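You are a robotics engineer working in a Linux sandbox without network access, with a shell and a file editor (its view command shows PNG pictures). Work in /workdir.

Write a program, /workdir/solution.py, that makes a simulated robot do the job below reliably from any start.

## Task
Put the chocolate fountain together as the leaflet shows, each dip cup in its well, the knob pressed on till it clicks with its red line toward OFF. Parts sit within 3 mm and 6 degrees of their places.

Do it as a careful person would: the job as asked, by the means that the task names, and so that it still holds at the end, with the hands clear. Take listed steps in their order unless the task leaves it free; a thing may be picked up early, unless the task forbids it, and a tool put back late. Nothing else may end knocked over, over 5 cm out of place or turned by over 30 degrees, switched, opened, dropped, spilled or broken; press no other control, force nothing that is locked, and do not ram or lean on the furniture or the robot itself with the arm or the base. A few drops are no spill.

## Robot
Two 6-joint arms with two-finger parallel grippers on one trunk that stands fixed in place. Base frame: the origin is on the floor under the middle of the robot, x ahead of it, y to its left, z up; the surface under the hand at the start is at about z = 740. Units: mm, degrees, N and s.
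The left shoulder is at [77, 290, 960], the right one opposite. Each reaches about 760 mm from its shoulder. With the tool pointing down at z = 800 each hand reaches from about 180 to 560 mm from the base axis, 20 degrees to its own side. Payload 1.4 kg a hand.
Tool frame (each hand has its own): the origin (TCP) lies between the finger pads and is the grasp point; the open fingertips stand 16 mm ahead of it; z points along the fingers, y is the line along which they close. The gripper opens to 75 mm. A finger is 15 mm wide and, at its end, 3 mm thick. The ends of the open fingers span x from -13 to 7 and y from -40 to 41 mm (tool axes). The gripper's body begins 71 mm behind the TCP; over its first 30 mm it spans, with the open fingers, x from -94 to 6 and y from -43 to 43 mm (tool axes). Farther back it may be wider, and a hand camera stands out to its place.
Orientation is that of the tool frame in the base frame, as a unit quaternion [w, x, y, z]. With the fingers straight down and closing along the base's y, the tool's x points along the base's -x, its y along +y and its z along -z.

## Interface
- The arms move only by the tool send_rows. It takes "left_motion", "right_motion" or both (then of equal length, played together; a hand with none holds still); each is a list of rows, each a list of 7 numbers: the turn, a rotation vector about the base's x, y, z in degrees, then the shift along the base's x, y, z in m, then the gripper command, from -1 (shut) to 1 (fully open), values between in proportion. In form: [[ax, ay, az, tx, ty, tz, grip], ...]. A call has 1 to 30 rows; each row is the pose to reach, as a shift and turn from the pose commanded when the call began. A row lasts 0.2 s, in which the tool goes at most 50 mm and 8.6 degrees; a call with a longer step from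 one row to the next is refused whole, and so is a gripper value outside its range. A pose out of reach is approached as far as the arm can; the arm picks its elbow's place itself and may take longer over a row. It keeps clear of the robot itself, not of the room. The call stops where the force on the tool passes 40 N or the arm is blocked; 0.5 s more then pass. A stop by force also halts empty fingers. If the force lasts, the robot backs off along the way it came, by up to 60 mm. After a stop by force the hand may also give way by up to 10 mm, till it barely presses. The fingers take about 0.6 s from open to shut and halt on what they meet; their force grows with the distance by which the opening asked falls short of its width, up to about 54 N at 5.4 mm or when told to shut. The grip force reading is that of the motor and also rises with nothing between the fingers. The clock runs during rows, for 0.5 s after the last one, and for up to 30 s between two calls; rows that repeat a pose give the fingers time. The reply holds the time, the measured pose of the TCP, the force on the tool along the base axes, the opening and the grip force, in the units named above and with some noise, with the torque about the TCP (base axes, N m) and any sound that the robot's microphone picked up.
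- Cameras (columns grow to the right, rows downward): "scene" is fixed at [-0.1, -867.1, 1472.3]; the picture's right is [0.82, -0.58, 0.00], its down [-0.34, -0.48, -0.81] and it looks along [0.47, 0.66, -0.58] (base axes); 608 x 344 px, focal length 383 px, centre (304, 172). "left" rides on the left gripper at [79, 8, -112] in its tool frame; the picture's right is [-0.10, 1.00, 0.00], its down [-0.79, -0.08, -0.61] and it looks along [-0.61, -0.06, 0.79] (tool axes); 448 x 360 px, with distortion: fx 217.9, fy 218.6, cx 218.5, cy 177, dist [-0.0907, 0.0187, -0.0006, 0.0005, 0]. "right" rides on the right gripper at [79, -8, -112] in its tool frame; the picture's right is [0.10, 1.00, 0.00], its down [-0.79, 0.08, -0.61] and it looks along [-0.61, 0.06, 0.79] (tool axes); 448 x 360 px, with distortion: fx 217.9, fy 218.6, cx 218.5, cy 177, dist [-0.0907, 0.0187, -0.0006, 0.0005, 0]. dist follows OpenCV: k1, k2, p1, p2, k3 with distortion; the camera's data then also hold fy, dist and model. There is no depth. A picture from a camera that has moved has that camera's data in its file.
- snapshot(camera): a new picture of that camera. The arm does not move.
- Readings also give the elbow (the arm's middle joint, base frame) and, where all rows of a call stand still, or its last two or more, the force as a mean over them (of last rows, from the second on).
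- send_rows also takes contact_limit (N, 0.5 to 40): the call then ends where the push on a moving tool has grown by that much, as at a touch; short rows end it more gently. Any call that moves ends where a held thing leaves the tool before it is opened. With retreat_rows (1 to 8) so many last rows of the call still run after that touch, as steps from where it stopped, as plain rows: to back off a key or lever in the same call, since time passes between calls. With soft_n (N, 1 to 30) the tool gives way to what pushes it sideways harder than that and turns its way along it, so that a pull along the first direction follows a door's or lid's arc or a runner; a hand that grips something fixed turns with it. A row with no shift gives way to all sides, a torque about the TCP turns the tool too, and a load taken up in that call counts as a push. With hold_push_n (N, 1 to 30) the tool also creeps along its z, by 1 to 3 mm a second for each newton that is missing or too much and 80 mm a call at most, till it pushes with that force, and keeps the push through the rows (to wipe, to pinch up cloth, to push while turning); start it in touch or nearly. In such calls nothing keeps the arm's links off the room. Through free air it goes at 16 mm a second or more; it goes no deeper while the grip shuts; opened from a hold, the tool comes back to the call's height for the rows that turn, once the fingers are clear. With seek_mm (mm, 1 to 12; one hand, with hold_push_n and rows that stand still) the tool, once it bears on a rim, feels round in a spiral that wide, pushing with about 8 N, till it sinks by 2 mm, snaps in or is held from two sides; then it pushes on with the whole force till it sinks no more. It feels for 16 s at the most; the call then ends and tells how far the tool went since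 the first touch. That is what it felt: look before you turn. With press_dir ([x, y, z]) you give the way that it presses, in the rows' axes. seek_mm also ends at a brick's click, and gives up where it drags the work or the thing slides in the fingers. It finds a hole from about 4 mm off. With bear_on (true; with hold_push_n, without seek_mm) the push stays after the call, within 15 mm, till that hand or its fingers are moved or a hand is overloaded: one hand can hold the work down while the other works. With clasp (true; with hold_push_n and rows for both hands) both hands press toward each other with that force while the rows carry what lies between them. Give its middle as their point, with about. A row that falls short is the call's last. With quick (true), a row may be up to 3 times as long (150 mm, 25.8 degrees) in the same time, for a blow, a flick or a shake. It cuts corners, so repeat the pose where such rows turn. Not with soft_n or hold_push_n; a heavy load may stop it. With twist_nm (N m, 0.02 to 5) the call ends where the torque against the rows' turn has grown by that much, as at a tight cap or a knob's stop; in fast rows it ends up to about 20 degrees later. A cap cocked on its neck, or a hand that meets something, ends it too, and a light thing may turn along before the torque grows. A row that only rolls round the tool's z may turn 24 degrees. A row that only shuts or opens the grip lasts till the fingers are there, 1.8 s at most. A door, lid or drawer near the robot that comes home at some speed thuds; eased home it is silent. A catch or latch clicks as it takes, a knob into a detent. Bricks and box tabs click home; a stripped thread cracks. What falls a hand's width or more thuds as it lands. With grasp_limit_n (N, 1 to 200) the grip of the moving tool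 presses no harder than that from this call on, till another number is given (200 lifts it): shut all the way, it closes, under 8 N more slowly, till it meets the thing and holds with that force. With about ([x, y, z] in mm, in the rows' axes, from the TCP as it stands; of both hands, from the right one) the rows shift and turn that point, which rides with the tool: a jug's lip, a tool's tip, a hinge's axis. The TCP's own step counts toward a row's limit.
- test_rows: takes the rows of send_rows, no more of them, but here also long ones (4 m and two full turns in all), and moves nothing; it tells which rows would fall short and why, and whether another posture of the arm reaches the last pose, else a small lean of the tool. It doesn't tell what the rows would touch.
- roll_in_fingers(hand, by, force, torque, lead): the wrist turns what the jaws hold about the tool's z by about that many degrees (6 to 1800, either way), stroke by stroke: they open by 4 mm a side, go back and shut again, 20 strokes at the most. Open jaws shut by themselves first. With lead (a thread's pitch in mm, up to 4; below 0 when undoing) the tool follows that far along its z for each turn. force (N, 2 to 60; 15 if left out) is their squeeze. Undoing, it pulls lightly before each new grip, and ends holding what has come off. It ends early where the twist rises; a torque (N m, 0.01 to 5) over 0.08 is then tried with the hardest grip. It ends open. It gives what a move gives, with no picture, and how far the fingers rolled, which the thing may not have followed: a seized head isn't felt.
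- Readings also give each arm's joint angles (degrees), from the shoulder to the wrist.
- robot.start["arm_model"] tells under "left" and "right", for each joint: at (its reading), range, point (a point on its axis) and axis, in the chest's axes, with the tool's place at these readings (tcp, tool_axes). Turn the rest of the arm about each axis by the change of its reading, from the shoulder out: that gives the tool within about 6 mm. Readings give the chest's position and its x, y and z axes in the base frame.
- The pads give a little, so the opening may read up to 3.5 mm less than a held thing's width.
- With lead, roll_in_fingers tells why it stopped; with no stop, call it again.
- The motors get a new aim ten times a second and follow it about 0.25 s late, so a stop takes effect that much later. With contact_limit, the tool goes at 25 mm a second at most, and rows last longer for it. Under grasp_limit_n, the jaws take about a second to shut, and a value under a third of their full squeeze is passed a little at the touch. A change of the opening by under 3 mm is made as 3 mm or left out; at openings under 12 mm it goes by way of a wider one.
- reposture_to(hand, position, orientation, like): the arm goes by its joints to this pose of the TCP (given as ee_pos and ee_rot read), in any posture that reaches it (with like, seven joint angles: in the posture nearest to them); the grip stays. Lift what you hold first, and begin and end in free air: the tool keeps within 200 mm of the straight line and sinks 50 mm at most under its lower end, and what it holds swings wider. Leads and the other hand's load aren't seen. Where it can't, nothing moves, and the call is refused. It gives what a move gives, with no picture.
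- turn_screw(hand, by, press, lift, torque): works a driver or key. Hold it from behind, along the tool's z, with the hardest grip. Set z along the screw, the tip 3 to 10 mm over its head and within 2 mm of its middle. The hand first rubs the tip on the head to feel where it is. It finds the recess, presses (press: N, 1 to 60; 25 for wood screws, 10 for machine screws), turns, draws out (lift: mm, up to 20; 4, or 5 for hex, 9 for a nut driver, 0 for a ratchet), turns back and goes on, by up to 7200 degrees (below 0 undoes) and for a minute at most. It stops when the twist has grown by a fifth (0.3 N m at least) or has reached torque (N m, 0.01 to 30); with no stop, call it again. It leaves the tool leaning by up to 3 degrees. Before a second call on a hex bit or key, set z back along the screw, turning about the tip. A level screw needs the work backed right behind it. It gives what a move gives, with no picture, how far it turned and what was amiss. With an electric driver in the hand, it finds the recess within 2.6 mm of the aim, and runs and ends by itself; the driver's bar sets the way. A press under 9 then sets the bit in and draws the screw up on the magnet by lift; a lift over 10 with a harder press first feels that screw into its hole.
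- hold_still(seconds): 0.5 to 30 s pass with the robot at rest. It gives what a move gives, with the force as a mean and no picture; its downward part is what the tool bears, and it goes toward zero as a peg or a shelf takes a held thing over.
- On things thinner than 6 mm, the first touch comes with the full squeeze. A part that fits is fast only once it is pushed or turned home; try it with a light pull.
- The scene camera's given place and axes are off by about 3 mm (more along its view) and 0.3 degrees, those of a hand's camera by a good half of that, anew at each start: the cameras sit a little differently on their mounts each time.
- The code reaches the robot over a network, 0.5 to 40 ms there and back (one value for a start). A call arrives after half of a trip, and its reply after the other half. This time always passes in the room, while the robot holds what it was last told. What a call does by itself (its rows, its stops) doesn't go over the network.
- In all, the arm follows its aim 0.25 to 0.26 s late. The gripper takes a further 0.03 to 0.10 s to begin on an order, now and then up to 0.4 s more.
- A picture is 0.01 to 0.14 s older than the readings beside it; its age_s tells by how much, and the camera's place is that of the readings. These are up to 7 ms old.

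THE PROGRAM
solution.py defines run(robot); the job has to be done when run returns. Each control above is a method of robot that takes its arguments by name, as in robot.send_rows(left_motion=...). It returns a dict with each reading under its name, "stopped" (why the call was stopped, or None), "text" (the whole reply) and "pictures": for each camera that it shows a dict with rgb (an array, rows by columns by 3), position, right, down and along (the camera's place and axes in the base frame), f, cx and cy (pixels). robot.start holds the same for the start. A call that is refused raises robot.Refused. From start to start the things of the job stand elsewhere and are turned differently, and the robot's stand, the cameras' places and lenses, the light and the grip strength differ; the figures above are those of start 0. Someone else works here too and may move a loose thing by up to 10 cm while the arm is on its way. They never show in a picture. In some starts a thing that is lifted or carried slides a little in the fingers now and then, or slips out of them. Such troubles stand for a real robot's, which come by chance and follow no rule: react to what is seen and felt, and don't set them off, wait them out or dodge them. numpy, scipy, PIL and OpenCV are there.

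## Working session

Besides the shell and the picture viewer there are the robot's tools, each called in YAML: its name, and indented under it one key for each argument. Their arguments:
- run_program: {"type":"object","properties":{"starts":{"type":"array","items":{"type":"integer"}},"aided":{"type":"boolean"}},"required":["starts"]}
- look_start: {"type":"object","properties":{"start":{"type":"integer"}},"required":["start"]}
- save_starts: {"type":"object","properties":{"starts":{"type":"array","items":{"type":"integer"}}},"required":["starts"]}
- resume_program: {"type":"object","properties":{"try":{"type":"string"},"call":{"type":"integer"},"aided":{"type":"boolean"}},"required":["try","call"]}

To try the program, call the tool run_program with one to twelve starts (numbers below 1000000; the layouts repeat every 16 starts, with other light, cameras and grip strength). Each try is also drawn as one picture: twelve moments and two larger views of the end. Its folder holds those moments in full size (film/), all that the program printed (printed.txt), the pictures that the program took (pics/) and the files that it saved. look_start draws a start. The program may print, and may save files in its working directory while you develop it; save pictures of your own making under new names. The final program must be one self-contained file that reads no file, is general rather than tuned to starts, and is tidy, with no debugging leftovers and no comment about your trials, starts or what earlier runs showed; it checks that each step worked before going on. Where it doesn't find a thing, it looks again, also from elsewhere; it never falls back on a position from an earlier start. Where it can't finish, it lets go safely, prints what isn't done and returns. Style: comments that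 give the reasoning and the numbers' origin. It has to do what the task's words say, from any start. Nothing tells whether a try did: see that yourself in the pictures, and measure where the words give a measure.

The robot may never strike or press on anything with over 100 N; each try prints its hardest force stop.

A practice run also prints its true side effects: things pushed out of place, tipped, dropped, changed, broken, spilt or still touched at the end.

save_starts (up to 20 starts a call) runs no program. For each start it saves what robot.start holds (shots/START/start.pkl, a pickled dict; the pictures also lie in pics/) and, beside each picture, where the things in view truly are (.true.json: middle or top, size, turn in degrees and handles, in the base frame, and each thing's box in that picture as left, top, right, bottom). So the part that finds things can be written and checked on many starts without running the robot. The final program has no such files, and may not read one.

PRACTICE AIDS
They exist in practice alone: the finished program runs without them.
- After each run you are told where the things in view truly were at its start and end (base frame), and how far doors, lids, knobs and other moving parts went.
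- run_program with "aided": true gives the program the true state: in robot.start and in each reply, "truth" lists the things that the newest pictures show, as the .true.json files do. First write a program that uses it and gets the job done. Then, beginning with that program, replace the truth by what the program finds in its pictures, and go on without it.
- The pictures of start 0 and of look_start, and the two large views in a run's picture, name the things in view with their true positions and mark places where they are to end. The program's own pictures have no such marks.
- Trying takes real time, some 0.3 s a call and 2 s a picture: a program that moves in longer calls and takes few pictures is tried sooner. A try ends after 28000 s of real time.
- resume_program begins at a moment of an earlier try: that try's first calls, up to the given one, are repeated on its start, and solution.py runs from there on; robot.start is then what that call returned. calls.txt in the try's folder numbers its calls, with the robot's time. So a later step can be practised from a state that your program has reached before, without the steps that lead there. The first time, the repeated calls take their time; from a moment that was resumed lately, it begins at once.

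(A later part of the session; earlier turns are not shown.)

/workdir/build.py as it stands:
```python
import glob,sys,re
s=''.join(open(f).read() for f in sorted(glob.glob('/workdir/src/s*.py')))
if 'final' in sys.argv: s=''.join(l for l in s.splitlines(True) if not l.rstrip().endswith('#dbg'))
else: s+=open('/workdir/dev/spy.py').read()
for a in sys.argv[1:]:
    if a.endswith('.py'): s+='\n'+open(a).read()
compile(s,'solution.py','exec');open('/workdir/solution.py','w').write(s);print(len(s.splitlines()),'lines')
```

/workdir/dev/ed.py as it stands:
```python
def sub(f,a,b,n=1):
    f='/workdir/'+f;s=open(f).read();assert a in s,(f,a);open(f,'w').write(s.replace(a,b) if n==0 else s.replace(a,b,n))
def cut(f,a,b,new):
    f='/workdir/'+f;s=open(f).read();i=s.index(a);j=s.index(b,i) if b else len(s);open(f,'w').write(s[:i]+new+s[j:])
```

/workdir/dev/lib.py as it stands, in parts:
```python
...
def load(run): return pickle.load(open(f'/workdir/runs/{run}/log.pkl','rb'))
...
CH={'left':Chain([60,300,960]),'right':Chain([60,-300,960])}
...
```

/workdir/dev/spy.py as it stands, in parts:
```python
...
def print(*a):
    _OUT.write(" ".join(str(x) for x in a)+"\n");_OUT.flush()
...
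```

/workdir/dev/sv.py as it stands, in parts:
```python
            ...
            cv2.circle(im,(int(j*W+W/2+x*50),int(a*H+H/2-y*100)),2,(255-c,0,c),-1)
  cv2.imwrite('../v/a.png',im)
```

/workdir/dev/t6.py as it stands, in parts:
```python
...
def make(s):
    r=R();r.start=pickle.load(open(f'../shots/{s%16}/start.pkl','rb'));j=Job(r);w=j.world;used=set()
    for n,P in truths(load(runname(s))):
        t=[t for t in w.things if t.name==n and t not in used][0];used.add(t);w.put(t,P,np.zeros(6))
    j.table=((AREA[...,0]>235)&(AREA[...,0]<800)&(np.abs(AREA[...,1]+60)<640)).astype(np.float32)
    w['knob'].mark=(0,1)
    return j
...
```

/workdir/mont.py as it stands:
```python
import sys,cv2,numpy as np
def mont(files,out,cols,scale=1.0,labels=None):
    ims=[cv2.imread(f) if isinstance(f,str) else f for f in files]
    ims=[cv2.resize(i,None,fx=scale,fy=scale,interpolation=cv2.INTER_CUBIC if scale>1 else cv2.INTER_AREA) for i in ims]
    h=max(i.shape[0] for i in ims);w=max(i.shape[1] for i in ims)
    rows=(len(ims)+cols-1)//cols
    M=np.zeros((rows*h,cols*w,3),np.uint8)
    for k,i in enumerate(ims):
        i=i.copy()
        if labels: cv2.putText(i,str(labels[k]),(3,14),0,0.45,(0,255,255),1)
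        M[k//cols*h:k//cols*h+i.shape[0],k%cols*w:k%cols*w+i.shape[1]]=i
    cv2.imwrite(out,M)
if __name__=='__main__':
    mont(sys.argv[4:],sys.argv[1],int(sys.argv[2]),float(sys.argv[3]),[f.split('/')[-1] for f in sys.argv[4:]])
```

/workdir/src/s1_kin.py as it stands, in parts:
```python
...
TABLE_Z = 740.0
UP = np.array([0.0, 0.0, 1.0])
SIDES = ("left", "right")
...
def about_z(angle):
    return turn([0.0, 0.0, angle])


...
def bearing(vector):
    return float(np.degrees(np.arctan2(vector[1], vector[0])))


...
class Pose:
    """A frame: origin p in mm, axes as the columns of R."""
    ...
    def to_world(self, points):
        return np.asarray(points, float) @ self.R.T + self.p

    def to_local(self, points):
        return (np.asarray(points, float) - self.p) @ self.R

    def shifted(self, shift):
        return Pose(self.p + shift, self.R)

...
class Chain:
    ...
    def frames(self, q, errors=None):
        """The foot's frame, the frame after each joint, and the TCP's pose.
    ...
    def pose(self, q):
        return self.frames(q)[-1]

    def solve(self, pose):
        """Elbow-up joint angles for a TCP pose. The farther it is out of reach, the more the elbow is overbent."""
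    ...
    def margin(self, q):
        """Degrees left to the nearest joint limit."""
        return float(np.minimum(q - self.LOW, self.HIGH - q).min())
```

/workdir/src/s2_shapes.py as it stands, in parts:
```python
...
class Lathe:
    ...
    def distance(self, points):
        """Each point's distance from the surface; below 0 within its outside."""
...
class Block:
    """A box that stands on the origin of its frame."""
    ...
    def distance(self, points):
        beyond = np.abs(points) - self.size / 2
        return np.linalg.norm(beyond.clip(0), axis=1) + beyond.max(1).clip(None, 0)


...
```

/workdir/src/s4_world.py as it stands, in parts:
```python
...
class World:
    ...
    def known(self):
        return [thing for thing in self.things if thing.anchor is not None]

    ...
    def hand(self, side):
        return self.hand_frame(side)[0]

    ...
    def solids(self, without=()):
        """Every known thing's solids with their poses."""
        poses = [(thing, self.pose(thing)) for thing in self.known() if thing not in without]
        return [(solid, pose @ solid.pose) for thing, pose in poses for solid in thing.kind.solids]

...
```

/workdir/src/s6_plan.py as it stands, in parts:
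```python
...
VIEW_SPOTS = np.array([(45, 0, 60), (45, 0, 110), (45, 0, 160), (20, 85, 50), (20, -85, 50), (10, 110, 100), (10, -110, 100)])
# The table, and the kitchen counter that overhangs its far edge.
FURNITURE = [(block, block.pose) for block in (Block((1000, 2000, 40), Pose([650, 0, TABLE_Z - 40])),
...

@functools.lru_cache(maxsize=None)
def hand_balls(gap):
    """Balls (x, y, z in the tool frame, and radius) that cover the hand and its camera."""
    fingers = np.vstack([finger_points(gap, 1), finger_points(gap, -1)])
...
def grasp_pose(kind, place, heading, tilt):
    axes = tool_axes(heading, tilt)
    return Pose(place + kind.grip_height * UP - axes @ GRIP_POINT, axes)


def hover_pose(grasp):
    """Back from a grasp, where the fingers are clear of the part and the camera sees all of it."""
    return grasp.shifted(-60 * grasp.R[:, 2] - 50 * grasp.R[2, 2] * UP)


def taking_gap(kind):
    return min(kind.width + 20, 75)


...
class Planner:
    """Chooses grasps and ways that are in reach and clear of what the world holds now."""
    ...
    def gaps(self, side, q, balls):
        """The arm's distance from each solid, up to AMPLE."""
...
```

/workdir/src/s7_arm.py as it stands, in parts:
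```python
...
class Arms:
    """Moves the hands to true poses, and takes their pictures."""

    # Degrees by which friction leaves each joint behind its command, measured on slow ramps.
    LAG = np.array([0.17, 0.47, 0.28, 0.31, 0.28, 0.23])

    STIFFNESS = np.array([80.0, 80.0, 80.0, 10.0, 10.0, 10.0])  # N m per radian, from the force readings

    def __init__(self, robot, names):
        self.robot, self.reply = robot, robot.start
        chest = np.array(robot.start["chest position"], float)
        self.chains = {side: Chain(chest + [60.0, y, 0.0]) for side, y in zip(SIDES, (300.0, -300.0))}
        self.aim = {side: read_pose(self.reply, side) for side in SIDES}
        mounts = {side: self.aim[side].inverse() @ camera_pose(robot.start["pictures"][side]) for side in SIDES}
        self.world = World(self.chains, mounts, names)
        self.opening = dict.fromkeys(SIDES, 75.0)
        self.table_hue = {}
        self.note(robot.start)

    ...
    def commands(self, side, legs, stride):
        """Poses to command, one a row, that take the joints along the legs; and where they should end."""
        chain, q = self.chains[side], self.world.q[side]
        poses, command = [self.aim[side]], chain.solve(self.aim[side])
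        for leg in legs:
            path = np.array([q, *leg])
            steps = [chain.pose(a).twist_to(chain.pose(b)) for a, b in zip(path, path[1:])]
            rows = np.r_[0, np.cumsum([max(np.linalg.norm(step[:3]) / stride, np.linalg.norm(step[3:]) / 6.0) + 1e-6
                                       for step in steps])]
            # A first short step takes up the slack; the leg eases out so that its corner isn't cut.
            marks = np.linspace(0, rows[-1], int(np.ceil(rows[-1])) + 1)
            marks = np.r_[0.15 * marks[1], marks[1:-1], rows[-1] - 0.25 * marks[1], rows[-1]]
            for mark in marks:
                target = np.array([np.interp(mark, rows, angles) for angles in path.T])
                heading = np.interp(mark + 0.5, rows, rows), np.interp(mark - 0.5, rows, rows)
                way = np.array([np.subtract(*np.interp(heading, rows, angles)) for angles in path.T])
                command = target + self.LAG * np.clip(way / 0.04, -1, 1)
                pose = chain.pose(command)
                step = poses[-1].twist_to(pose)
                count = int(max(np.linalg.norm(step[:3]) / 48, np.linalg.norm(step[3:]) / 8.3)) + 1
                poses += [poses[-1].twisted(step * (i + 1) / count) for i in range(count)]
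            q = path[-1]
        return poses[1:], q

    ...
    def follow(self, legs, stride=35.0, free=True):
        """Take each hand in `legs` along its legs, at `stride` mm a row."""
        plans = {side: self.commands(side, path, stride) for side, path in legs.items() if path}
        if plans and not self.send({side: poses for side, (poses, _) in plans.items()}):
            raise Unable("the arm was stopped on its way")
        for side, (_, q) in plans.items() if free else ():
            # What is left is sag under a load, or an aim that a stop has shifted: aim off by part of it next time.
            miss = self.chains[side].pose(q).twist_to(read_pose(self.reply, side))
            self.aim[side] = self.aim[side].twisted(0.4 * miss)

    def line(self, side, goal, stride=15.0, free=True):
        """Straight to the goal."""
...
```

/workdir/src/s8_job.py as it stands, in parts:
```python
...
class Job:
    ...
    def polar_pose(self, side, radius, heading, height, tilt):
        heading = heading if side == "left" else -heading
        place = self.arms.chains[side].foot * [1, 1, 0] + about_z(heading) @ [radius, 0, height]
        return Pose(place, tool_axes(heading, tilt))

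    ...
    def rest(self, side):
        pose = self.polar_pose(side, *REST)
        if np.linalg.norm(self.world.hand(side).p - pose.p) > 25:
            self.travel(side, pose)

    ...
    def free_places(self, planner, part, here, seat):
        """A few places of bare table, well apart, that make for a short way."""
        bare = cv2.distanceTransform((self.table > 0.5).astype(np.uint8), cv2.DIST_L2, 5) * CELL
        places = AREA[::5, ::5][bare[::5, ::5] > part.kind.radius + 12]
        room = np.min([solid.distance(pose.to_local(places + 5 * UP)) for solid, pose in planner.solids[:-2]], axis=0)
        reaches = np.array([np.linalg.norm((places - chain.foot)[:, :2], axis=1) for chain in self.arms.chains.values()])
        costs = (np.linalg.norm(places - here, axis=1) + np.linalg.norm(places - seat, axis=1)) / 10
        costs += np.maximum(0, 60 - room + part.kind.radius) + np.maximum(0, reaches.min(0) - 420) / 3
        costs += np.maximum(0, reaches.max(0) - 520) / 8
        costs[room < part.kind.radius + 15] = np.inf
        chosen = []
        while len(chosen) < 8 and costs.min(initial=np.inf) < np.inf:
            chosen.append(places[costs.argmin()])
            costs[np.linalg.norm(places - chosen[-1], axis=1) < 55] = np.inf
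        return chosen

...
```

```bash
cd /workdir/dev; export OMP_NUM_THREADS=1; cut -c1-500 ../runs/017_start0/out.txt | head -5; cat > t9.py <<'E'
from lib import *
import re,collections
O=pickle.load(open('../runs/017_start0/body.pkl','rb'))
print(collections.Counter(re.sub(r'[-\d.]+','N',o[4])[:230] for o in O).most_common(8))
im=np.full((500,1500,3),255,np.uint8)
for side,p,R,q,t in O:
    P=Pose(p,R);b=hand_balls(75);c=P.to_world(b[:,:3]);bad='body' in t
    k=(c[:,0]-b[:,3]).argmin();x=c[k];sg=1 if side=='left' else -1
    col=(0,0,255) if bad else (0,160,0)
    cv2.circle(im,(int(300+x[1]*sg+100),int(450-(x[0]-b[k,3]))),3,col,-1)
    cv2.circle(im,(int(1000+x[0]-b[k,3]),int(450-(x[2]-700))),3,col,-1)
    if bad:print(side,p,x,b[k,3],q,t[t.index('short by'):][:40] if 'short by' in t else t)
cv2.imwrite('../v/a.png',im)
E
python3 t9.py | head -70
```

```text
  [1] {'every row is in reach': ''}
{'stopped': None, 'text': 'every row is in reach', 'every row is in reach': '', 'truth': [{'name': 'fountain base', 'centre': [504.0, -23.0, 777.0], 'size': [320.0, 170.0, 74.0], 'yaw': -93.0, 'tilt': 0, 'foot_top_z': [740.0, 814.0]}, {'name': 'fountain basin', 'centre': [407.0, 392.0, 769.0], 'size': [151.0, 151.0, 58.0], 'yaw': -115.0, 'tilt': 0, 'foot_top_z': [740.0, 798.0]}, {'name': 'long tower sleeve', 'centre': [366.0, 131.0, 762.0], 'size': [42.0, 42.0, 44.0], 'yaw': 65.0, 'tilt': 0, 'fo
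  [2] {'every row is in reach': ''}
{'stopped': None, 'text': 'every row is in reach', 'every row is in reach': '', 'truth': [{'name': 'fountain base', 'centre': [504.0, -23.0, 777.0], 'size': [320.0, 170.0, 74.0], 'yaw': -93.0, 'tilt': 0, 'foot_top_z': [740.0, 814.0]}, {'name': 'fountain basin', 'centre': [407.0, 392.0, 769.0], 'size': [151.0, 151.0, 58.0], 'yaw': -115.0, 'tilt': 0, 'foot_top_z': [740.0, 798.0]}, {'name': 'long tower sleeve', 'centre': [366.0, 131.0, 762.0], 'size': [42.0, 42.0, 44.0], 'yaw': 65.0, 'tilt': 0, 'fo
  [3] {'left hand would fall short': 'row 1 (row 1: the arm would meet the other arm; short by 104.0 mm and 53.0 degrees; no clear posture reaches the last pose from here; it does with the tool turned by [-13.0, 1.0, 8.0] degrees about the base axes)'}
[('every row is in reach', 347), ('left hand would fall short: row N (row N: the arm would meet the other arm; short by N mm and N degrees; no clear posture reaches the last pose from here; it does with the tool turned by [N, N, N] degrees about the base axes)', 37), ("right hand would fall short: row N (row N: the arm would meet the robot's body; short by N mm and N degrees; no clear posture reaches the last pose from here; it does with the tool turned by [N, N, N] degrees about the base axes)", 33), ('right hand would fall short: row N (row N: the arm would meet the other arm; short by N mm and N degrees; no clear posture reaches the last pose from here; it does with the tool turned by [N, N, N] degrees about the base axes)', 28), ("left hand would fall short: row N (row N: the arm would meet the robot's body; short by N mm and N degrees; no clear posture reaches the last pose from here; it does with the tool turned by [N, N, N] degrees about the base axes)", 27), ('left hand would fall short: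 row N (row N: the arm would meet the other arm; short by N mm and N degrees; no clear posture reaches the last pose from here)', 11), ("right hand would fall short: row N (row N: the arm would meet the robot's body; short by N mm and N degrees; another posture of the arm reaches the last pose)", 11), ("right hand would fall short: row N (row N: the arm would meet the robot's body; short by N mm and N degrees; no clear posture reaches the last pose from here)", 6)]
left [201.99 140.93 757.19] [ 90.02 181.64 846.11] 17.0 [-49.28   9.16 155.56  -0.89   7.55 -24.38] short by 29.0 mm and 4.0 degrees; no cle
left [276.15 183.65 820.77] [171.03  79.08 831.58] 17.0 [ -52.     13.95  136.36   41.49   49.39 -105.39] short by 23.0 mm and 10.0 degrees; no cl
left [235.45 156.12 754.75] [137.55 153.61 866.6 ] 17.0 [-35.66  18.9  141.79  14.49   3.06 -32.32] short by 10.0 mm and 0.0 degrees; no cle
left [225.47 379.24 788.41] [ 86.57 432.08 784.54] 17.0 [ 63.79   3.48 167.13   5.98 -56.02  85.89] short by 170.0 mm and 32.0 degrees; no c
left [202.43 370.58 856.1 ] [103.57 266.27 894.17] 17.0 [  9.06 -53.11 166.86  34.01  24.62 -33.45] short by 21.0 mm and 5.0 degrees; no cle
left [203.58 282.78 774.62] [138.13 292.09 835.31] 0.0 [  1.77  -4.24 162.08  19.47   6.45 -67.32] short by 45.0 mm and 12.0 degrees; no cl
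left [290.42 160.48 781.01] [146.07 146.72 813.79] 17.0 [-44.65   8.62 156.55 -13.35  32.31 -44.94] short by 41.0 mm and 9.0 degrees; no cle
left [235.81 393.83 758.44] [108.68 365.16 829.97] 17.0 [ 30.4    2.4  166.78 -14.29  -6.11  12.81] short by 60.0 mm and 5.0 degrees; no cle
left [282.79 305.37 852.57] [138.42 274.82 870.55] 17.0 [ -8.09 -37.29 169.66   2.4   16.89 -16.07] short by 3.0 mm and 1.0 degrees; no clea
left [272.19 280.76 826.81] [141.16 342.3  860.62] 17.0 [  6.86 -25.97 168.13   2.03 -22.41  27.86] short by 14.0 mm and 3.0 degrees; no cle
left [268.06 100.11 829.59] [135.5  155.53 867.75] 17.0 [-49.66  -4.84 153.63  -6.01  14.93 -18.73] short by 4.0 mm and 1.0 degrees; no clea
left [229.49  85.37 858.26] [112.14 176.07 848.16] 17.0 [-59.87 -21.86 171.81 -26.99  16.18 -10.25] short by 15.0 mm and 7.0 degrees; no cle
left [256.37 511.73 809.66] [126.89 449.41 847.76] 17.0 [ 53.06   0.39 155.57 -13.12 -15.16  19.03] short by 43.0 mm and 5.0 degrees; anothe
left [201.24 375.97 849.87] [107.59 263.38 875.43] 17.0 [  4.55 -55.48 170.33  32.08  31.96 -39.11] short by 33.0 mm and 8.0 degrees; no cle
left [275.49 367.61 780.79] [156.57 455.5  796.1 ] 17.0 [ 42.28   9.39 156.87   4.58 -48.02  77.76] short by 74.0 mm and 15.0 degrees; anoth
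left [223.42  63.25 869.99] [145.05 106.45 925.13] 15.0 [-50.19 -21.45 166.71 -21.57 -10.9    7.18] short by 6.0 mm and 3.0 degrees; no clea
left [239.77 513.48 775.94] [160.89 394.09 816.29] 17.0 [ 46.63   8.76 160.5  -27.35   8.18 -10.29] short by 88.0 mm and 14.0 degrees; no cl
left [259.14 293.07 800.14] [138.78 216.11 841.29] 17.0 [-18.33 -14.32 167.31   2.03  30.3  -47.27] short by 31.0 mm and 7.0 degrees; no cle
left [200.76 339.53 863.94] [ 53.94 362.69 861.15] 17.0 [ 64.09 -58.11 169.99  48.78 -53.3   66.36] short by 131.0 mm and 29.0 degrees; no c
left [200.04 317.2  791.66] [ 93.02 270.32 883.58] 17.0 [  6.33 -18.6  166.34  16.98   5.85 -20.47] short by 31.0 mm and 4.0 degrees; no cle
left [241.96 313.27 822.02] [132.98 414.09 814.24] 17.0 [ 44.03  -7.6  163.59  23.84 -57.6   89.8 ] short by 50.0 mm and 15.0 degrees; no cl
left [248.42 430.63 875.24] [104.04 395.48 879.58] 17.0 [ 49.07 -41.68 168.11   5.36 -25.23  20.86] short by 138.0 mm and 24.0 degrees; no c
left [255.43 366.03 829.55] [110.74 351.   860.23] 17.0 [ 24.69 -35.16 172.31   1.25 -10.5   11.6 ] short by 97.0 mm and 16.0 degrees; no cl
left [202.68   7.21 790.54] [ 78.06  85.11 812.98] 17.0 [-73.85  13.85 150.99 -23.68  26.69 -29.16] short by 52.0 mm and 12.0 degrees; no cl
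left [202.6  446.32 821.92] [ 81.47 369.79 861.54] 17.0 [ 51.09 -30.   170.71   1.22  -9.77  12.23] short by 170.0 mm and 25.0 degrees; no c
left [208.15  24.18 759.05] [156.02  82.95 828.89] 15.0 [-52.59  21.18 154.43 -34.14 -24.22  27.26] short by 60.0 mm and 23.0 degrees; no cl
left [303.79 390.77 786.57] [165.98 446.51 785.16] 17.0 [ 44.    11.63 160.79 -19.54 -50.05  56.26] short by 85.0 mm and 16.0 degrees; anoth
left [221.41 274.01 759.88] [147.63 317.02 821.17] 15.0 [ 30.13  15.09 164.76   8.56 -51.58 100.69] short by 86.0 mm and 27.0 degrees; no cl
left [216.96  13.1  821.66] [159.41  78.49 880.49] 15.0 [-50.78   6.4  157.61 -33.09 -26.4   21.07] short by 19.0 mm and 8.0 degrees; no cle
left [293.85 266.13 805.06] [166.24 194.19 830.36] 17.0 [-26.4   -5.06 162.4   -4.45  37.12 -49.69] short by 30.0 mm and 8.0 degrees; no cle
left [206.83 -12.05 874.08] [105.01  58.98 984.18] 42.0 [-80.38  -0.   154.22 -29.16  39.78 -24.17] short by 19.0 mm and 6.0 degrees; no cle
left [264.59 502.34 768.77] [119.71 494.36 801.11] 17.0 [ 56.87  15.05 153.86 -18.7  -31.12  42.09] short by 103.0 mm and 10.0 degrees; anot
left [202.65 514.84 794.76] [146.77 480.58 906.76] 0.0 [ 26.99  16.41 153.14  -0.38  61.98 -77.77] short by 52.0 mm and 14.0 degrees; anoth
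left [228.34 278.23 864.97] [125.11 171.31 861.38] 17.0 [ -48.76  -14.58  154.41   51.62   55.19 -103.85] short by 9.0 mm and 3.0 degrees; no clea
left [216.28 202.67 793.1 ] [140.2  185.13 896.76] 0.0 [-14.52   1.51 152.57  30.41 -33.33  98.14] short by 11.0 mm and 6.0 degrees; no cle
right [226.34  96.89 808.4 ] [143.19 -15.44 859.09] 17.0 [ 68.89  26.98 117.24   1.75  -6.86  10.02] short by 17.0 mm and 5.0 degrees; no cle
right [ 257.28 -430.9   774.07] [ 163.03 -319.97  804.26] 17.0 [-24.12   3.98 171.88 -35.01 -19.05  21.84] short by 97.0 mm and 16.0 degrees; no cl
right [ 209.6  -333.18  746.84] [ 144.56 -331.21  808.64] 0.0 [-25.29  10.52 159.71   8.99  -1.29  58.83] short by 84.0 mm and 21.0 degrees; no cl
right [ 314.37 -168.09  759.5 ] [ 198.93 -121.85  869.38] 42.0 [ 53.46  30.5  154.97 -32.89 -60.31  59.16] short by 88.0 mm and 25.0 degrees; no cl
right [ 301.64 -330.47  797.12] [ 195.54 -226.96  785.7 ] 17.0 [ 19.83   6.79 168.66 -28.26 -52.22  50.79] short by 82.0 mm and 20.0 degrees; anoth
right [ 201.61 -547.61  768.14] [ 134.78 -550.02  879.35] 0.0 [-43.93  17.17 155.11 -21.43 -39.4   48.7 ] short by 147.0 mm and 32.0 degrees; anot
right [ 214.75 -542.36  833.77] [ 156.69 -476.81  891.93] 15.0 [-42.96  -5.25 163.89 -25.5  -32.14  26.49] short by 63.0 mm and 12.0 degrees; anoth
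right [ 290.81 -317.87  746.09] [ 169.45 -401.3   725.76] 17.0 [-36.3   35.34 168.93 -52.25  58.44 -58.06] short by 130.0 mm and 28.0 degrees; no c
right [222.2   77.85 826.82] [ 89.24  20.46 860.41] 17.0 [ 74.85  22.82 120.03   6.68 -29.68  40.08] short by 14.0 mm and 3.0 degrees; no cle
right [ 259.15 -192.77  766.92] [ 119.6  -217.36  811.89] 17.0 [ 34.19   3.21 170.35 -28.66 -12.42  17.02] short by 51.0 mm and 8.0 degrees; no cle
right [ 265.39 -291.85  776.52] [ 149.18 -291.23  869.24] 17.0 [  2.38   2.93 154.77   6.46  -1.82   6.38] short by 9.0 mm and 1.0 degrees; no clea
right [ 293.54 -138.89  826.24] [176.61 -48.92 807.94] 17.0 [ 60.36  25.31 125.64  48.61 -59.77 112.35] short by 34.0 mm and 15.0 degrees; no cl
right [276.26  93.96 814.49] [161.66  41.99 922.66] 42.0 [ 74.15  32.15 129.82 -35.77 -43.64  26.8 ] short by 60.0 mm and 18.0 degrees; no cl
right [ 265.63 -215.55  749.26] [ 138.37 -138.82  753.56] 17.0 [ 50.76  22.48 158.32  -7.47 -52.64  81.63] short by 91.0 mm and 22.0 degrees; no cl
right [300.   -64.52 795.57] [163.04  -8.62 810.28] 17.0 [ 61.1   26.63 124.01  25.23 -48.78  84.53] short by 39.0 mm and 12.0 degrees; no cl
right [ 224.12 -415.46  780.35] [ 171.2  -367.27  857.34] 15.0 [-17.33  -1.2  162.48   4.12 -34.51  65.31] short by 64.0 mm and 16.0 degrees; no cl
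right [217.09  45.83 835.99] [ 72.09  73.13 854.17] 17.0 [ 79.73  32.45 101.87  49.5  -47.44  95.18] short by 14.0 mm and 4.0 degrees; no cle
right [ 203.57 -152.12  793.45] [  62.64 -105.77  803.  ] 17.0 [ 75.11  10.36 151.4   26.07 -50.47 100.11] short by 47.0 mm and 13.0 degrees; no cl
right [ 206.1  -167.84  821.19] [ 138.53 -153.93  931.11] 0.0 [ 17.14  -9.62 157.5   24.45  43.5  -78.94] short by 23.0 mm and 13.0 degrees; no cl
right [287.   -10.37 795.37] [153.52 -63.19 834.03] 17.0 [ 58.07  19.04 136.03  -9.65 -20.43  26.86] short by 29.0 mm and 7.0 degrees; no cle
right [ 219.76 -462.04  811.66] [ 119.44 -426.59  915.48] 17.0 [-44.2    4.16 141.11  25.14   3.55 -20.12] short by 143.0 mm and 9.0 degrees; anoth
right [251.72  36.13 772.96] [110.27  -9.65 773.06] 17.0 [ 73.3   30.   138.03 -28.71 -40.13  36.86] short by 69.0 mm and 18.0 degrees; no cl
right [206.19 -43.64 855.81] [ 80.87 -39.24 964.48] 42.0 [ 86.69  12.62 135.56  29.11 -64.43  86.99] short by 20.0 mm and 10.0 degrees; no cl
right [ 204.34 -554.04  790.91] [ 138.76 -529.54  869.33] 15.0 [-58.76   6.41 153.68 -15.29  -4.57   6.45] short by 232.0 mm and 33.0 degrees; no c
right [ 225.11 -467.49  856.68] [  95.59 -463.34  929.53] 17.0 [-50.81 -11.18 144.08  28.83  17.66 -42.57] short by 176.0 mm and 11.0 degrees; anot
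right [ 211.51 -355.68  894.13] [  96.52 -358.16  988.32] 17.0 [-20.36 -27.87 144.31  49.79   6.51 -24.8 ] short by 84.0 mm and 5.0 degrees; anothe
right [201.73  60.16 850.71] [132.09  86.28 957.05] 0.0 [ 62.67  14.38 123.93  10.17  21.24 -30.57] short by 15.0 mm and 9.0 degrees; no cle
right [283.5  -84.02 825.31] [139.63 -49.79 840.55] 17.0 [ 61.61  13.09 135.23  18.46 -47.32  72.28] short by 18.0 mm and 6.0 degrees; no cle
right [302.58  68.95 760.12] [161.54  21.95 758.85] 17.0 [ 67.03  38.69 126.92 -30.72 -35.81  30.24] short by 86.0 mm and 20.0 degrees; anoth
right [ 239.64 -131.86  770.68] [ 159.36 -232.42  845.14] 17.0 [ 41.54   7.41 154.32  -5.63   5.52 -12.25] short by 25.0 mm and 7.0 degrees; no cle
right [207.88 -42.64 819.15] [ 69.74 -97.1  812.02] 17.0 [ 78.61   5.25 160.37 -28.14 -42.94  36.61] short by 35.0 mm and 13.0 degrees; no cl
right [ 232.35 -210.61  770.16] [ 119.58 -284.64  832.64] 17.0 [ 24.7   -5.6  170.85 -14.42   5.9  -10.44] short by 39.0 mm and 8.0 degrees; no cle
right [276.51  37.52 798.14] [129.08  27.01 814.13] 17.0 [ 69.46  27.87 123.53   0.94 -41.46  51.63] short by 43.0 mm and 10.0 degrees; no cl
right [ 296.42 -196.27  812.88] [ 155.35 -154.71  834.64] 17.0 [ 41.33  -1.56 157.07  -2.4  -39.06  51.17] short by 30.0 mm and 7.0 degrees; no cle
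```

```bash
cd /workdir/dev; export OMP_NUM_THREADS=1; cat > t9.py <<'E'
from lib import *
O=[o for o in pickle.load(open('../runs/017_start0/body.pkl','rb')) if 'body' in o[4] or 'every' in o[4]]
bad=np.array(['body' in o[4] for o in O]);b=hand_balls(75)
def balls(o):
    fr=CH[o[0]].frames(o[3]);links=np.vstack([np.linspace(fr[3].p,fr[4].p,6),fr[5].p])
    return np.c_[np.vstack([Pose(o[1],o[2]).to_world(b[:,:3]),links]),np.r_[b[:,3],[45.]*7]]
B=[balls(o) for o in O];res=[]
for X in range(130,190,5):
  for Z in range(860,920,10):
    for Y in (380,420,460,500,600):
      blk=Block((400,2*Y,300),Pose([X-200,0,Z-300]))
      d=np.array([(blk.distance(blk.pose.to_local(c[:,:3]))-c[:,3]).min() for c in B])
      res.append((((d<0)!=bad).sum(),X,Z,Y,((d>0)&bad).sum(),d))
res.sort(key=lambda r:r[0])
for r in res[:6]:print(r[:5])
d=res[0][5]
for o,x,k in zip(O,d,bad):
    if (x<0)!=k:print(o[0],o[1],o[3],round(x),k,o[4][o[4].find('short by'):][:30])
E
python3 t9.py
```

```text
(np.int64(15), 160, 860, 460, np.int64(11))
(np.int64(15), 160, 860, 500, np.int64(8))
(np.int64(17), 165, 860, 460, np.int64(10))
(np.int64(18), 160, 870, 500, np.int64(6))
(np.int64(18), 165, 860, 500, np.int64(8))
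(np.int64(19), 160, 870, 460, np.int64(10))
left [205.66 -17.97 848.95] [-71.3    5.27 137.42   1.17  18.43 -23.4 ] 0 False h
left [236.59 535.59 869.14] [ 54.83 -18.75 162.06 -16.09  -3.73   2.83] -3 False h
left [266.86 167.68 879.73] [-23.92 -42.06 171.22  -5.16 -15.55  10.25] -5 False h
left [248.42 430.63 875.24] [ 49.07 -41.68 168.11   5.36 -25.23  20.86] 3 True short by 138.0 mm and 24.0 deg
left [264.59 502.34 768.77] [ 56.87  15.05 153.86 -18.7  -31.12  42.09] 1 True short by 103.0 mm and 10.0 deg
right [ 301.64 -330.47  797.12] [ 19.83   6.79 168.66 -28.26 -52.22  50.79] 19 True short by 82.0 mm and 20.0 degr
right [ 201.61 -547.61  768.14] [-43.93  17.17 155.11 -21.43 -39.4   48.7 ] 1 True short by 147.0 mm and 32.0 deg
right [ 214.75 -542.36  833.77] [-42.96  -5.25 163.89 -25.5  -32.14  26.49] 13 True short by 63.0 mm and 12.0 degr
right [ 219.76 -462.04  811.66] [-44.2    4.16 141.11  25.14   3.55 -20.12] 38 True short by 143.0 mm and 9.0 degr
right [ 225.11 -467.49  856.68] [-50.81 -11.18 144.08  28.83  17.66 -42.57] 53 True short by 176.0 mm and 11.0 deg
right [ 211.51 -355.68  894.13] [-20.36 -27.87 144.31  49.79   6.51 -24.8 ] 48 True short by 84.0 mm and 5.0 degre
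right [ 284.48 -136.81  804.89] [ 38.34   3.41 147.45   2.48  -7.83  15.19] -5 False h
right [ 213.09 -307.54  871.25] [  5.23 -44.94 158.4   40.63 -14.13  26.68] 29 True short by 35.0 mm and 5.0 degre
right [ 253.43 -547.27  854.56] [-71.82   0.51 158.31 -27.36  47.57 -33.1 ] 22 True short by 278.0 mm and 38.0 deg
right [ 286.91 -508.23  759.1 ] [-29.71  34.79 165.47 -74.08 -29.26  19.67] 25 True short by 161.0 mm and 29.0 deg
```

```bash
cd /workdir/dev; export OMP_NUM_THREADS=1 OPENBLAS_NUM_THREADS=1; python3 - <<'E'
from ed import *
cut('src/s6_plan.py','# The table, and the kitchen','\n\n@functools','''# The table; the kitchen counter that overhangs its far edge; the robot's platform, and the
# arms' feet and the pole on it (as test_rows tells them).
FURNITURE = [(block, block.pose) for block in (Block((1000, 2000, 40), Pose([650, 0, TABLE_Z - 40])),
                                               Block((600, 2000, 80), Pose([1060, 0, 1070])),
                                               Block((320, 980, 280), Pose([0, 0, 600])),
                                               Block((240, 720, 170), Pose([0, 0, 880])))]
''')
sub('src/s8_job.py','planner.solids[:-2]]','self.world.solids([part])]')
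E
time python3 t6.py
```

```text
16 17s knob l25 33.2, teal r40 6.3, pink r25 4.3, purp r25 4.2, yell r25 5.5, basi l30 1.0, long r25 8.2, larg l35 13.1, shor l35 20.3, medi r35 14.5, shor l40 21.0, smal r40 13.7, auge r80 10.0, crow r45 9.8
17 17s knob l25 34.5, teal r40 6.3, pink r25 5.0, purp r45 17.8, yell r25 5.4, basi l25 0.3, long l30 8.5, larg l45 14.2, shor l35 20.3, medi l40 13.9, shor l40 21.0, smal r40 14.6, auge r75 9.7, crow r45 9.9
18 14s knob FAIL, teal l40 6.4, pink r45 6.9, purp r40 6.3, yell r25 4.2, basi l25 0.3, long l25 8.4, larg l30 12.5, shor l40 21.6, medi l35 13.2, shor l35 20.6, smal l50 14.7, auge r90 10.7, crow l45 10.6
19 16s knob r25 41.7, teal l50 19.4, pink r40 6.3, purp r25 4.3, yell r25 4.2, basi l25 0.2, long l25 7.6, larg l30 12.4, shor l50 24.1, medi l35 13.1, shor l35 20.2, smal r50 15.4, auge r85 10.3, crow l40 10.2
20 17s knob r25 33.5, teal r40 6.3, pink r25 4.4, purp r25 4.2, yell r25 4.3, basi l30 1.3, long l30 9.1, larg l35 13.2, shor l40 21.0, medi r35 13.0, shor r40 20.9, smal r40 14.0, auge r80 9.9, crow r45 9.8
21 17s knob l25 33.9, teal r30 5.1, pink r25 4.3, purp r25 4.2, yell r25 4.4, basi r30 0.9, long l35 9.1, larg l55 18.0, shor l40 20.7, medi r35 14.1, shor r35 20.4, smal r40 13.8, auge r75 9.8, crow r40 9.7
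22 25s knob r25 101.2>, knob r40 51.3, teal r25 4.2, pink r25 4.2, purp r35 5.9, yell r55 12.1, basi l30 0.8, long l35 10.2, larg l35 13.1, shor r35 21.0, medi r40 13.7, shor r40 20.9, smal r45 14.2, auge r80 10.0, crow r50 10.3
23 18s knob l25 32.8, teal r45 14.1, pink r35 5.6, purp r25 4.6, yell r25 4.3, basi l25 0.0, long l50 11.1, larg l35 13.0, shor l35 20.3, medi l35 13.0, shor l40 20.8, smal r45 15.9, auge r80 10.2, crow r50 10.4
24 27s knob l25 41.3, teal r40 29.4>, teal l25 4.2, pink r45 6.9, purp r25 4.2, yell r25 4.3, basi l25 0.3, long l25 8.3, larg l35 13.2, shor l30 19.6, medi l30 12.6, shor l35 20.5, smal l50 15.4, auge l75 9.6, crow l40 10.5
25 17s knob l30 37.6, teal r30 5.1, pink r25 4.2, purp r25 4.2, yell r25 4.3, basi l35 2.5, long r30 8.4, larg l40 13.9, shor r30 19.7, medi r35 14.0, shor r35 20.4, smal r45 14.4, auge r75 9.7, crow l55 13.8
26 17s knob l25 34.4, teal r40 7.5, pink r60 46.9, purp r25 4.4, yell r30 5.2, basi l25 0.1, long l25 9.8, larg l30 12.3, shor l35 20.3, medi l35 13.4, shor l40 20.8, smal r45 15.3, auge r80 10.1, crow r50 11.7
27 18s knob l25 33.1, teal l45 7.7, pink l30 5.1, purp r25 4.2, yell r25 4.4, basi l25 1.0, long l25 7.8, larg l30 12.5, shor l30 19.7, medi l30 12.8, shor r45 21.6, smal l50 15.8, auge l80 10.0, crow l40 10.7
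28 23s knob r35 73.9, teal cup FAIL, pink r25 4.2, purp r25 4.2, yell r25 4.3, basi l35 1.4, long r35 9.7, larg l40 13.7, shor l45 21.3, medi r30 12.6, shor r35 21.3, smal r35 13.5, auge r70 9.3, crow r40 9.8
29 16s knob r25 34.2, teal r50 14.1, pink r40 6.6, purp r25 4.4, yell r25 4.1, basi l25 0.2, long l50 11.0, larg l30 12.3, shor l35 20.2, medi l35 13.0, shor l40 21.1, smal r45 14.3, auge r80 10.3, crow r50 10.3
30 17s knob l25 34.2, teal r40 6.7, pink r30 5.0, purp r25 4.3, yell r25 4.3, basi l30 0.9, long l35 9.2, larg l35 13.2, shor l40 21.0, medi r35 14.6, shor r40 21.2, smal r40 14.4, auge r80 10.0, crow r45 9.7
31 17s knob r25 51.0, teal r25 4.2, pink r25 4.2, purp r25 4.3, yell r25 4.3, basi r25 0.2, long r35 9.2, larg l50 14.7, shor l50 22.4, medi r30 12.7, shor r30 20.5, smal r35 13.2, auge r70 9.2, crow r40 9.4
real	2m27.627s
user	4m50.870s
sys	0m0.162s
```

```bash
cd /workdir/dev; export OMP_NUM_THREADS=1 OPENBLAS_NUM_THREADS=1; cat > t10.py <<'E'
from t6 import *
o=[]
for s,name in ((18,'knob'),(28,'teal cup'),(26,'pink cup'),(28,'knob'),(22,'knob')):
    j=make(s);w=j.world;part=w[name];pl=Planner(w,[part]);here=w.pose(part).p
    print(s,name,here,[ (t.name,w.pose(t).p[:2].round(),round(bearing(w.pose(t).R[:,0]))) for t in w.known() if t is not part and np.linalg.norm(w.pose(t).p-here)<(300 if t.name in('base','leaflet') else 130)])
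    res=[]
    for side in SIDES:
      for tilt in range(-20,75,5):
        for h in range(0,360,10):
            g=grasp_pose(part.kind,here,h,tilt);q=CH[side].solve(g);m=CH[side].margin(q)
            if m>-25:
                gp=pl.gaps(side,q,hand_balls(taking_gap(part.kind)));hq=CH[side].solve(hover_pose(g));gh=pl.gaps(side,hq,hand_balls(taking_gap(part.kind)))
                res.append((min(m,gp.min()),side,tilt,h,round(m),round(gp.min()),int(gp.argmin()),round(CH[side].margin(hq)),round(gh.min()),int(gh.argmin()),q.round()))
    res.sort(key=lambda r:-r[0])
    for r in res[:6]:print('   ',r[1:])
    print('   ',[t.name[:4] for t in w.known() if t is not part for _ in t.kind.solids])
E
python3 t10.py; cd ..; python3 mont.py v/a.png 2 1 shots/2/pics/000_scene.png shots/12/pics/000_scene.png shots/10/pics/000_scene.png shots/6/pics/000_scene.png || ls shots/2 shots/2/pics
```

```text
18 knob [675.  55. 740.] [('base', array([525.,  80.]), 0)]
    ('left', 45, 310, -2, 5, 0, 29, 25, 0, array([-17.,  86.,  20.,  34., -22.,  24.]))
    ('left', 45, 320, 15, -6, 1, 39, 25, 0, array([-19.,  78.,  37.,  22., -15.,  15.]))
    ('left', 50, 320, 30, -8, 0, 50, 25, 0, array([-18.,  72.,  52.,   8., -16.,  14.]))
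    ('left', 50, 300, -2, -8, 0, 28, 25, 0, array([-15.,  87.,  20.,  33., -33.,  32.]))
    ('left', 50, 310, 21, -8, 0, 42, 25, 0, array([-17.,  76.,  43.,  16., -25.,  23.]))
    ('left', 60, 290, 2, -12, 0, 26, 20, 0, array([-12.,  88.,  24.,  26., -47.,  38.]))
    ['base', 'base', 'base', 'base', 'base', 'base', 'base', 'hold', 'hold', 'teal', 'pink', 'purp', 'yell', 'basi', 'basi', 'long', 'larg', 'shor', 'medi', 'shor', 'smal', 'auge', 'crow']
28 teal cup [ 745. -422.  740.] [('leaflet', array([ 670., -140.]), -5)]
    ('right', 55, 0, 20, 1, 8, 47, -2, 22, array([-12.,  76.,  42.,   7.,  10.,  -7.]))
    ('right', 60, 0, 31, 1, 8, 56, 1, 22, array([-12.,  73.,  53.,  -6.,  11.,  -6.]))
    ('right', 60, 350, 33, 0, 9, 58, 14, 22, array([-10.,  72.,  55.,  -7.,   0.,  -0.]))
    ('right', 55, 350, 23, 0, 9, 49, 19, 22, array([-10.,  75.,  45.,   5.,   0.,  -0.]))
    ('right', 50, 350, 2, -1, 9, 38, 22, 9, array([-10.,  84.,  24.,  23.,   0.,  -0.]))
    ('right', 65, 350, 41, -1, 24, 63, 11, 22, array([-10.,  71.,  63., -18.,   0.,  -0.]))
    ['base', 'base', 'base', 'base', 'base', 'base', 'base', 'hold', 'hold', 'leaf', 'knob', 'pink', 'purp', 'yell', 'basi', 'basi', 'long', 'larg', 'shor', 'medi', 'shor', 'smal', 'auge', 'crow']
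26 pink cup [ 732. -294.  740.] []
    ('right', 60, 30, 33, 4, 13, 53, 7, 22, array([ -6.,  71.,  55.,  -1.,  31., -20.]))
    ('right', 55, 30, 24, 3, 13, 44, 8, 22, array([ -5.,  74.,  46.,  11.,  28., -22.]))
    ('right', 60, 20, 41, 1, 22, 61, -15, 22, array([ -4.,  68.,  63.,  -9.,  21., -13.]))
    ('right', 50, 30, 7, -1, 22, 33, 8, 22, array([ -5.,  80.,  29.,  26.,  26., -24.]))
    ('right', 65, 30, 40, -1, 24, 52, 7, 11, array([ -7.,  70.,  62., -12.,  33., -17.]))
    ('right', 65, 320, 26, -1, 24, 41, 0, 12, array([ 10.,  76.,  48.,   2., -44.,  26.]))
    ['base', 'base', 'base', 'base', 'base', 'base', 'base', 'hold', 'hold', 'leaf', 'knob', 'teal', 'purp', 'yell', 'basi', 'basi', 'long', 'larg', 'shor', 'medi', 'shor', 'smal', 'auge', 'crow']
28 knob [620. -99. 740.] [('base', array([ 489., -104.]), -2), ('leaflet', array([ 670., -140.]), -5)]
    ('right', 45, 80, 9, 7, 24, 10, 25, 0, array([ 12.,  79.,  31.,  50.,  41., -61.]))
    ('right', 30, 40, 23, 7, 24, 31, 25, 0, array([ 18.,  71.,  45.,  36.,  11., -19.]))
    ('right', 30, 50, 17, 7, 24, 24, 25, 0, array([ 17.,  73.,  39.,  41.,  16., -29.]))
    ('right', 35, 70, 9, 7, 24, 12, 25, 0, array([ 15.,  78.,  31.,  50.,  28., -50.]))
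    ('right', 30, 60, 6, 7, 24, 12, 25, 0, array([ 17.,  79.,  28.,  51.,  20., -39.]))
    ('right', 40, 70, 22, 6, 1, 27, 25, 0, array([ 14.,  72.,  44.,  39.,  32., -49.]))
    ['base', 'base', 'base', 'base', 'base', 'base', 'base', 'hold', 'hold', 'leaf', 'teal', 'pink', 'purp', 'yell', 'basi', 'basi', 'long', 'larg', 'shor', 'medi', 'shor', 'smal', 'auge', 'crow']
22 knob [ 389. -154.  740.] [('base', array([563.,  -4.]), -179), ('medium tier', array([ 420., -258.]), 0), ('short sleeve', array([424., -98.]), 175)]
    ('right', 0, 10, 48, 8, 24, 27, 25, 0, array([22., 43., 96., 40.,  0., 12.]))
    ('right', 0, 140, 9, 8, 24, 9, 25, 0, array([  31.,   33.,  116.,   31.,    0., -109.]))
    ('right', 0, 320, 51, 8, 24, 30, 25, 0, array([ 18.,  39., 104.,  37.,   0.,  58.]))
    ('right', 0, 0, 48, 8, 24, 28, 25, 0, array([21., 43., 97., 40.,  0., 21.]))
    ('right', 0, 20, 47, 8, 24, 27, 25, 0, array([23., 44., 96., 41.,  0.,  3.]))
    ('right', 0, 40, 48, 8, 24, 27, 25, 0, array([ 26.,  43.,  96.,  40.,   0., -14.]))
    ['base', 'base', 'base', 'base', 'base', 'base', 'base', 'hold', 'hold', 'leaf', 'teal', 'pink', 'purp', 'yell', 'basi', 'basi', 'long', 'larg', 'shor', 'medi', 'shor', 'smal', 'auge', 'crow']
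```

View /workdir/v/a.png

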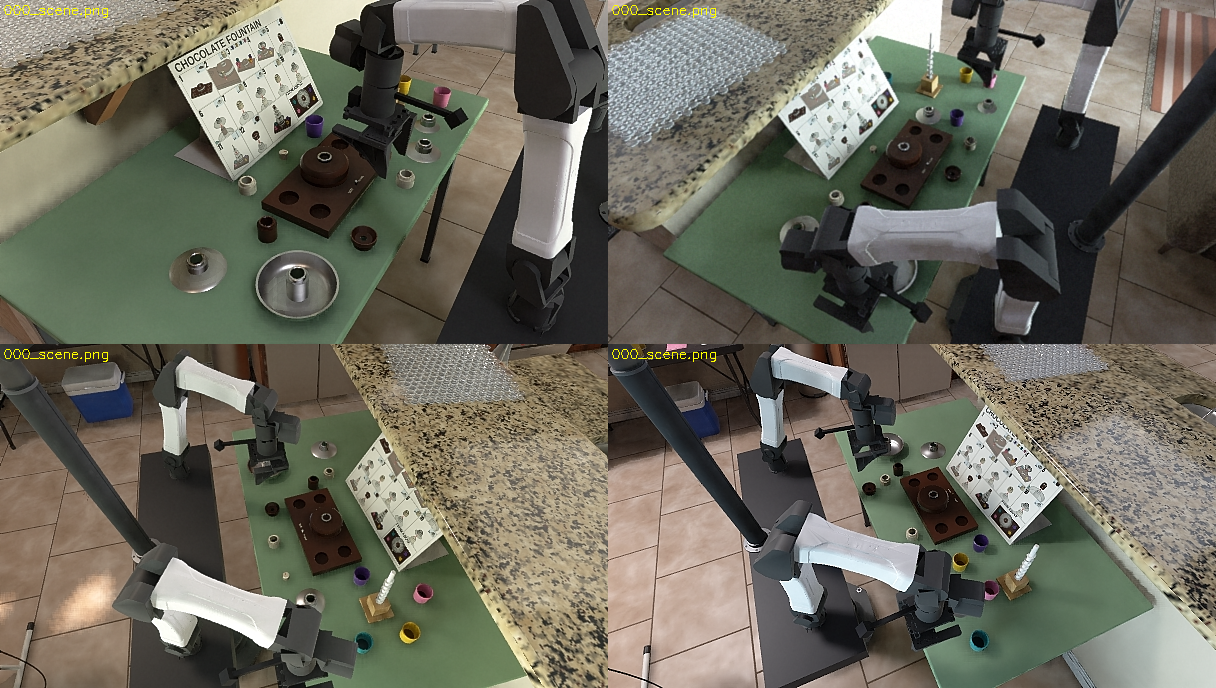

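```bash
cd /workdir/dev; python3 - <<'E'
from ed import *
sub('src/s7_arm.py','''                heading = np.interp(mark + 0.5, rows, rows), np.interp(mark - 0.5, rows, rows)
                way = np.array([np.subtract(*np.interp(heading, rows, angles)) for angles in path.T])
                command = target + self.LAG * np.clip(way / 0.04, -1, 1)
                pose = chain.pose(command)
''','''                lag += (self.LAG * np.sign(target - q) - lag) * (1 - np.exp(-np.abs(target - q) / self.SLACK))
                q, pose = target, chain.pose(target + lag)
''')
sub('src/s7_arm.py','''            q = path[-1]
''','')
sub('src/s7_arm.py','''        chain, q = self.chains[side], self.world.q[side]
        poses, command = [self.aim[side]], chain.solve(self.aim[side])
''','''        chain, q, lag = self.chains[side], self.world.q[side], self.lag[side]
        poses = [self.aim[side]]
''')
sub('src/s7_arm.py','''    # Degrees by which friction leaves each joint behind its command, measured on slow ramps.
    LAG = np.array([0.17, 0.47, 0.28, 0.31, 0.28, 0.23])

''','''    # Degrees by which friction leaves each joint behind its command, and over which
    # travel that builds up after a reversal; both fitted to the readings of short moves.
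    LAG, SLACK = np.array([0.14, 0.33, 0.22, 0.3, 0.25, 0.14]), 0.1
    GAIN = 0.4
''')
sub('src/s7_arm.py','0.4 * miss','self.GAIN * miss')
sub('src/s7_arm.py','''        self.table_hue = {}
''','''        self.lag = {side: np.zeros(6) for side in SIDES}
        self.table_hue = {}
''')
E
cat > e9.py <<'E'
def _run(robot):
    job=Job(robot);arms=job.arms;side='left';w=job.world;L0=arms.LAG.copy()
    job.rest('right')
    for name,scale,slack,gain in (('a',1,.1,.4),('b',1,.1,.15),('c',.6,.1,.4),('d',1,.3,.4),('e',0,.1,.4)):
      arms.LAG=L0*scale;arms.SLACK=slack;arms.GAIN=gain;rng=np.random.default_rng(1);M=[]
      for r,z,t in((560,980,40),(520,1030,30),(400,990,15)):
        P0=job.polar_pose(side,r,-35,z,t)
        for k in range(6):
            arms.line(side,P0.shifted(np.r_[rng.normal(0,25,2),30]),35.);m=[]
            P=P0
            for dz,s,free in((15,0,1),(4,1.5,1),(4,0,1),(4,0,1),(-8,0,0)):
                P=P.shifted(np.r_[rng.normal(0,s,2),0]);G=P.shifted(dz*UP);arms.line(side,G,5. if not free else 15.,free=free)
                m.append(about_z(35)@(w.hand(side).to_world([3,0,20])-G.to_world([3,0,20])))
            M.append(m)
      M=np.array(M);print(name,scale,slack,gain)
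      for i in range(5):print('  ',i,'mean',M[:,i].mean(0).round(2).tolist(),'sd',M[:,i].std(0).round(2).tolist(),'rms xy %.2f'%np.sqrt((M[:,i,:2]**2).sum(1).mean()))
E
cd ..; python3 build.py dev/e9.py
```

```text
1524 lines
```

run_program:
  starts: [3]
  aided: true

```text
start 3: the program ran to its end; ended at 54 s after 38 calls; force stops 0; side effects: none; picture: runs/018_start3/film.png
truly, at the start (base frame, mm): fountain base middle [498.0, 71.0, 777.0], turned -93.0 degrees; fountain basin middle [384.0, 367.0, 769.0], turned -159.0 degrees; long tower sleeve middle [349.0, 193.0, 762.0], turned 84.0 degrees; large fountain tier middle [579.0, 399.0, 756.0], turned -86.0 degrees; short tower sleeve middle [701.0, 274.0, 755.0], turned 157.0 degrees; medium fountain tier middle [327.0, -196.0, 756.0], turned -34.0 degrees; short tower sleeve middle [324.0, -27.0, 755.0], turned -67.0 degrees; small fountain tier middle [371.0, -447.0, 756.0], turned 114.0 degrees; fountain auger middle [644.0, -285.0, 864.0], turned -102.0 degrees; fountain crown middle [283.0, 99.0, 753.0], turned -56.0 degrees; pink dip cup middle [569.0, -434.0, 763.0], turned -94.0 degrees; teal dip cup middle [358.0, -318.0, 763.0], turned -104.0 degrees; yellow dip cup middle [451.0, -237.0, 763.0], turned 34.0 degrees; purple dip cup middle [537.0, -277.0, 763.0], turned -133.0 degrees; control knob middle [532.0, -133.0, 749.0], turned -77.0 degrees; auger holder middle [644.0, -285.0, 770.0], turned -102.0 degrees
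truly, at the end (base frame, mm): fountain base middle [498.0, 71.0, 777.0], turned -93.0 degrees; fountain basin middle [384.0, 367.0, 769.0], turned -159.0 degrees; long tower sleeve middle [349.0, 193.0, 762.0], turned 84.0 degrees; large fountain tier middle [579.0, 399.0, 756.0], turned -86.0 degrees; short tower sleeve middle [701.0, 274.0, 755.0], turned 157.0 degrees; medium fountain tier middle [327.0, -196.0, 756.0], turned -34.0 degrees; short tower sleeve middle [324.0, -27.0, 755.0], turned -67.0 degrees; small fountain tier middle [371.0, -447.0, 756.0], turned 114.0 degrees; fountain auger middle [644.0, -285.0, 864.0], turned -102.0 degrees; fountain crown middle [283.0, 99.0, 753.0], turned -56.0 degrees; pink dip cup middle [569.0, -434.0, 763.0], turned -94.0 degrees; teal dip cup middle [358.0, -318.0, 763.0], turned -104.0 degrees; yellow dip cup middle [451.0, -237.0, 763.0], turned 34.0 degrees; purple dip cup middle [537.0, -277.0, 763.0], turned -133.0 degrees; control knob middle [532.0, -133.0, 749.0], turned -77.0 degrees; fountain leaflet middle [740.0, 10.0, 873.0], turned -91.0 degrees

  File "solution.py", line 1520, in _run
    P=P.shifted(np.r_[rng.normal(0,s,2),0]);G=P.shifted(dz*UP);arms.line(side,G,5. if not free else 15.,free=free)
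                                                               ~~~~~~~~~^^^^^^^^^^^^^^^^^^^^^^^^^^^^^^^^^^^^^^^^^^
  File "solution.py", line 1096, in line
    raise Unable("a place is out of reach")
<run_path>.Unable: a place is out of reach
```

```bash
cd /workdir; cut -c1-200 runs/018_start3/out.txt | head -60
```

```text
Traceback (most recent call last):
  File "solution.py", line 1503, in run
    try:_run(Spy(robot))
        ~~~~^^^^^^^^^^^^
  File "solution.py", line 1520, in _run
    P=P.shifted(np.r_[rng.normal(0,s,2),0]);G=P.shifted(dz*UP);arms.line(side,G,5. if not free else 15.,free=free)
                                                               ~~~~~~~~~^^^^^^^^^^^^^^^^^^^^^^^^^^^^^^^^^^^^^^^^^^
  File "solution.py", line 1096, in line
    raise Unable("a place is out of reach")
<run_path>.Unable: a place is out of reach
```

```bash
cd /workdir; sed -i 's/((560,980,40),(520,1030,30),(400,990,15))/((560,960,40),(520,990,45),(420,880,25))/; s/^    job.rest(.right.)/    job.rest("right");job.travel(side,job.polar_pose(side,560,-35,990,40))/' dev/e9.py; python3 build.py dev/e9.py
```

```text
1524 lines
```

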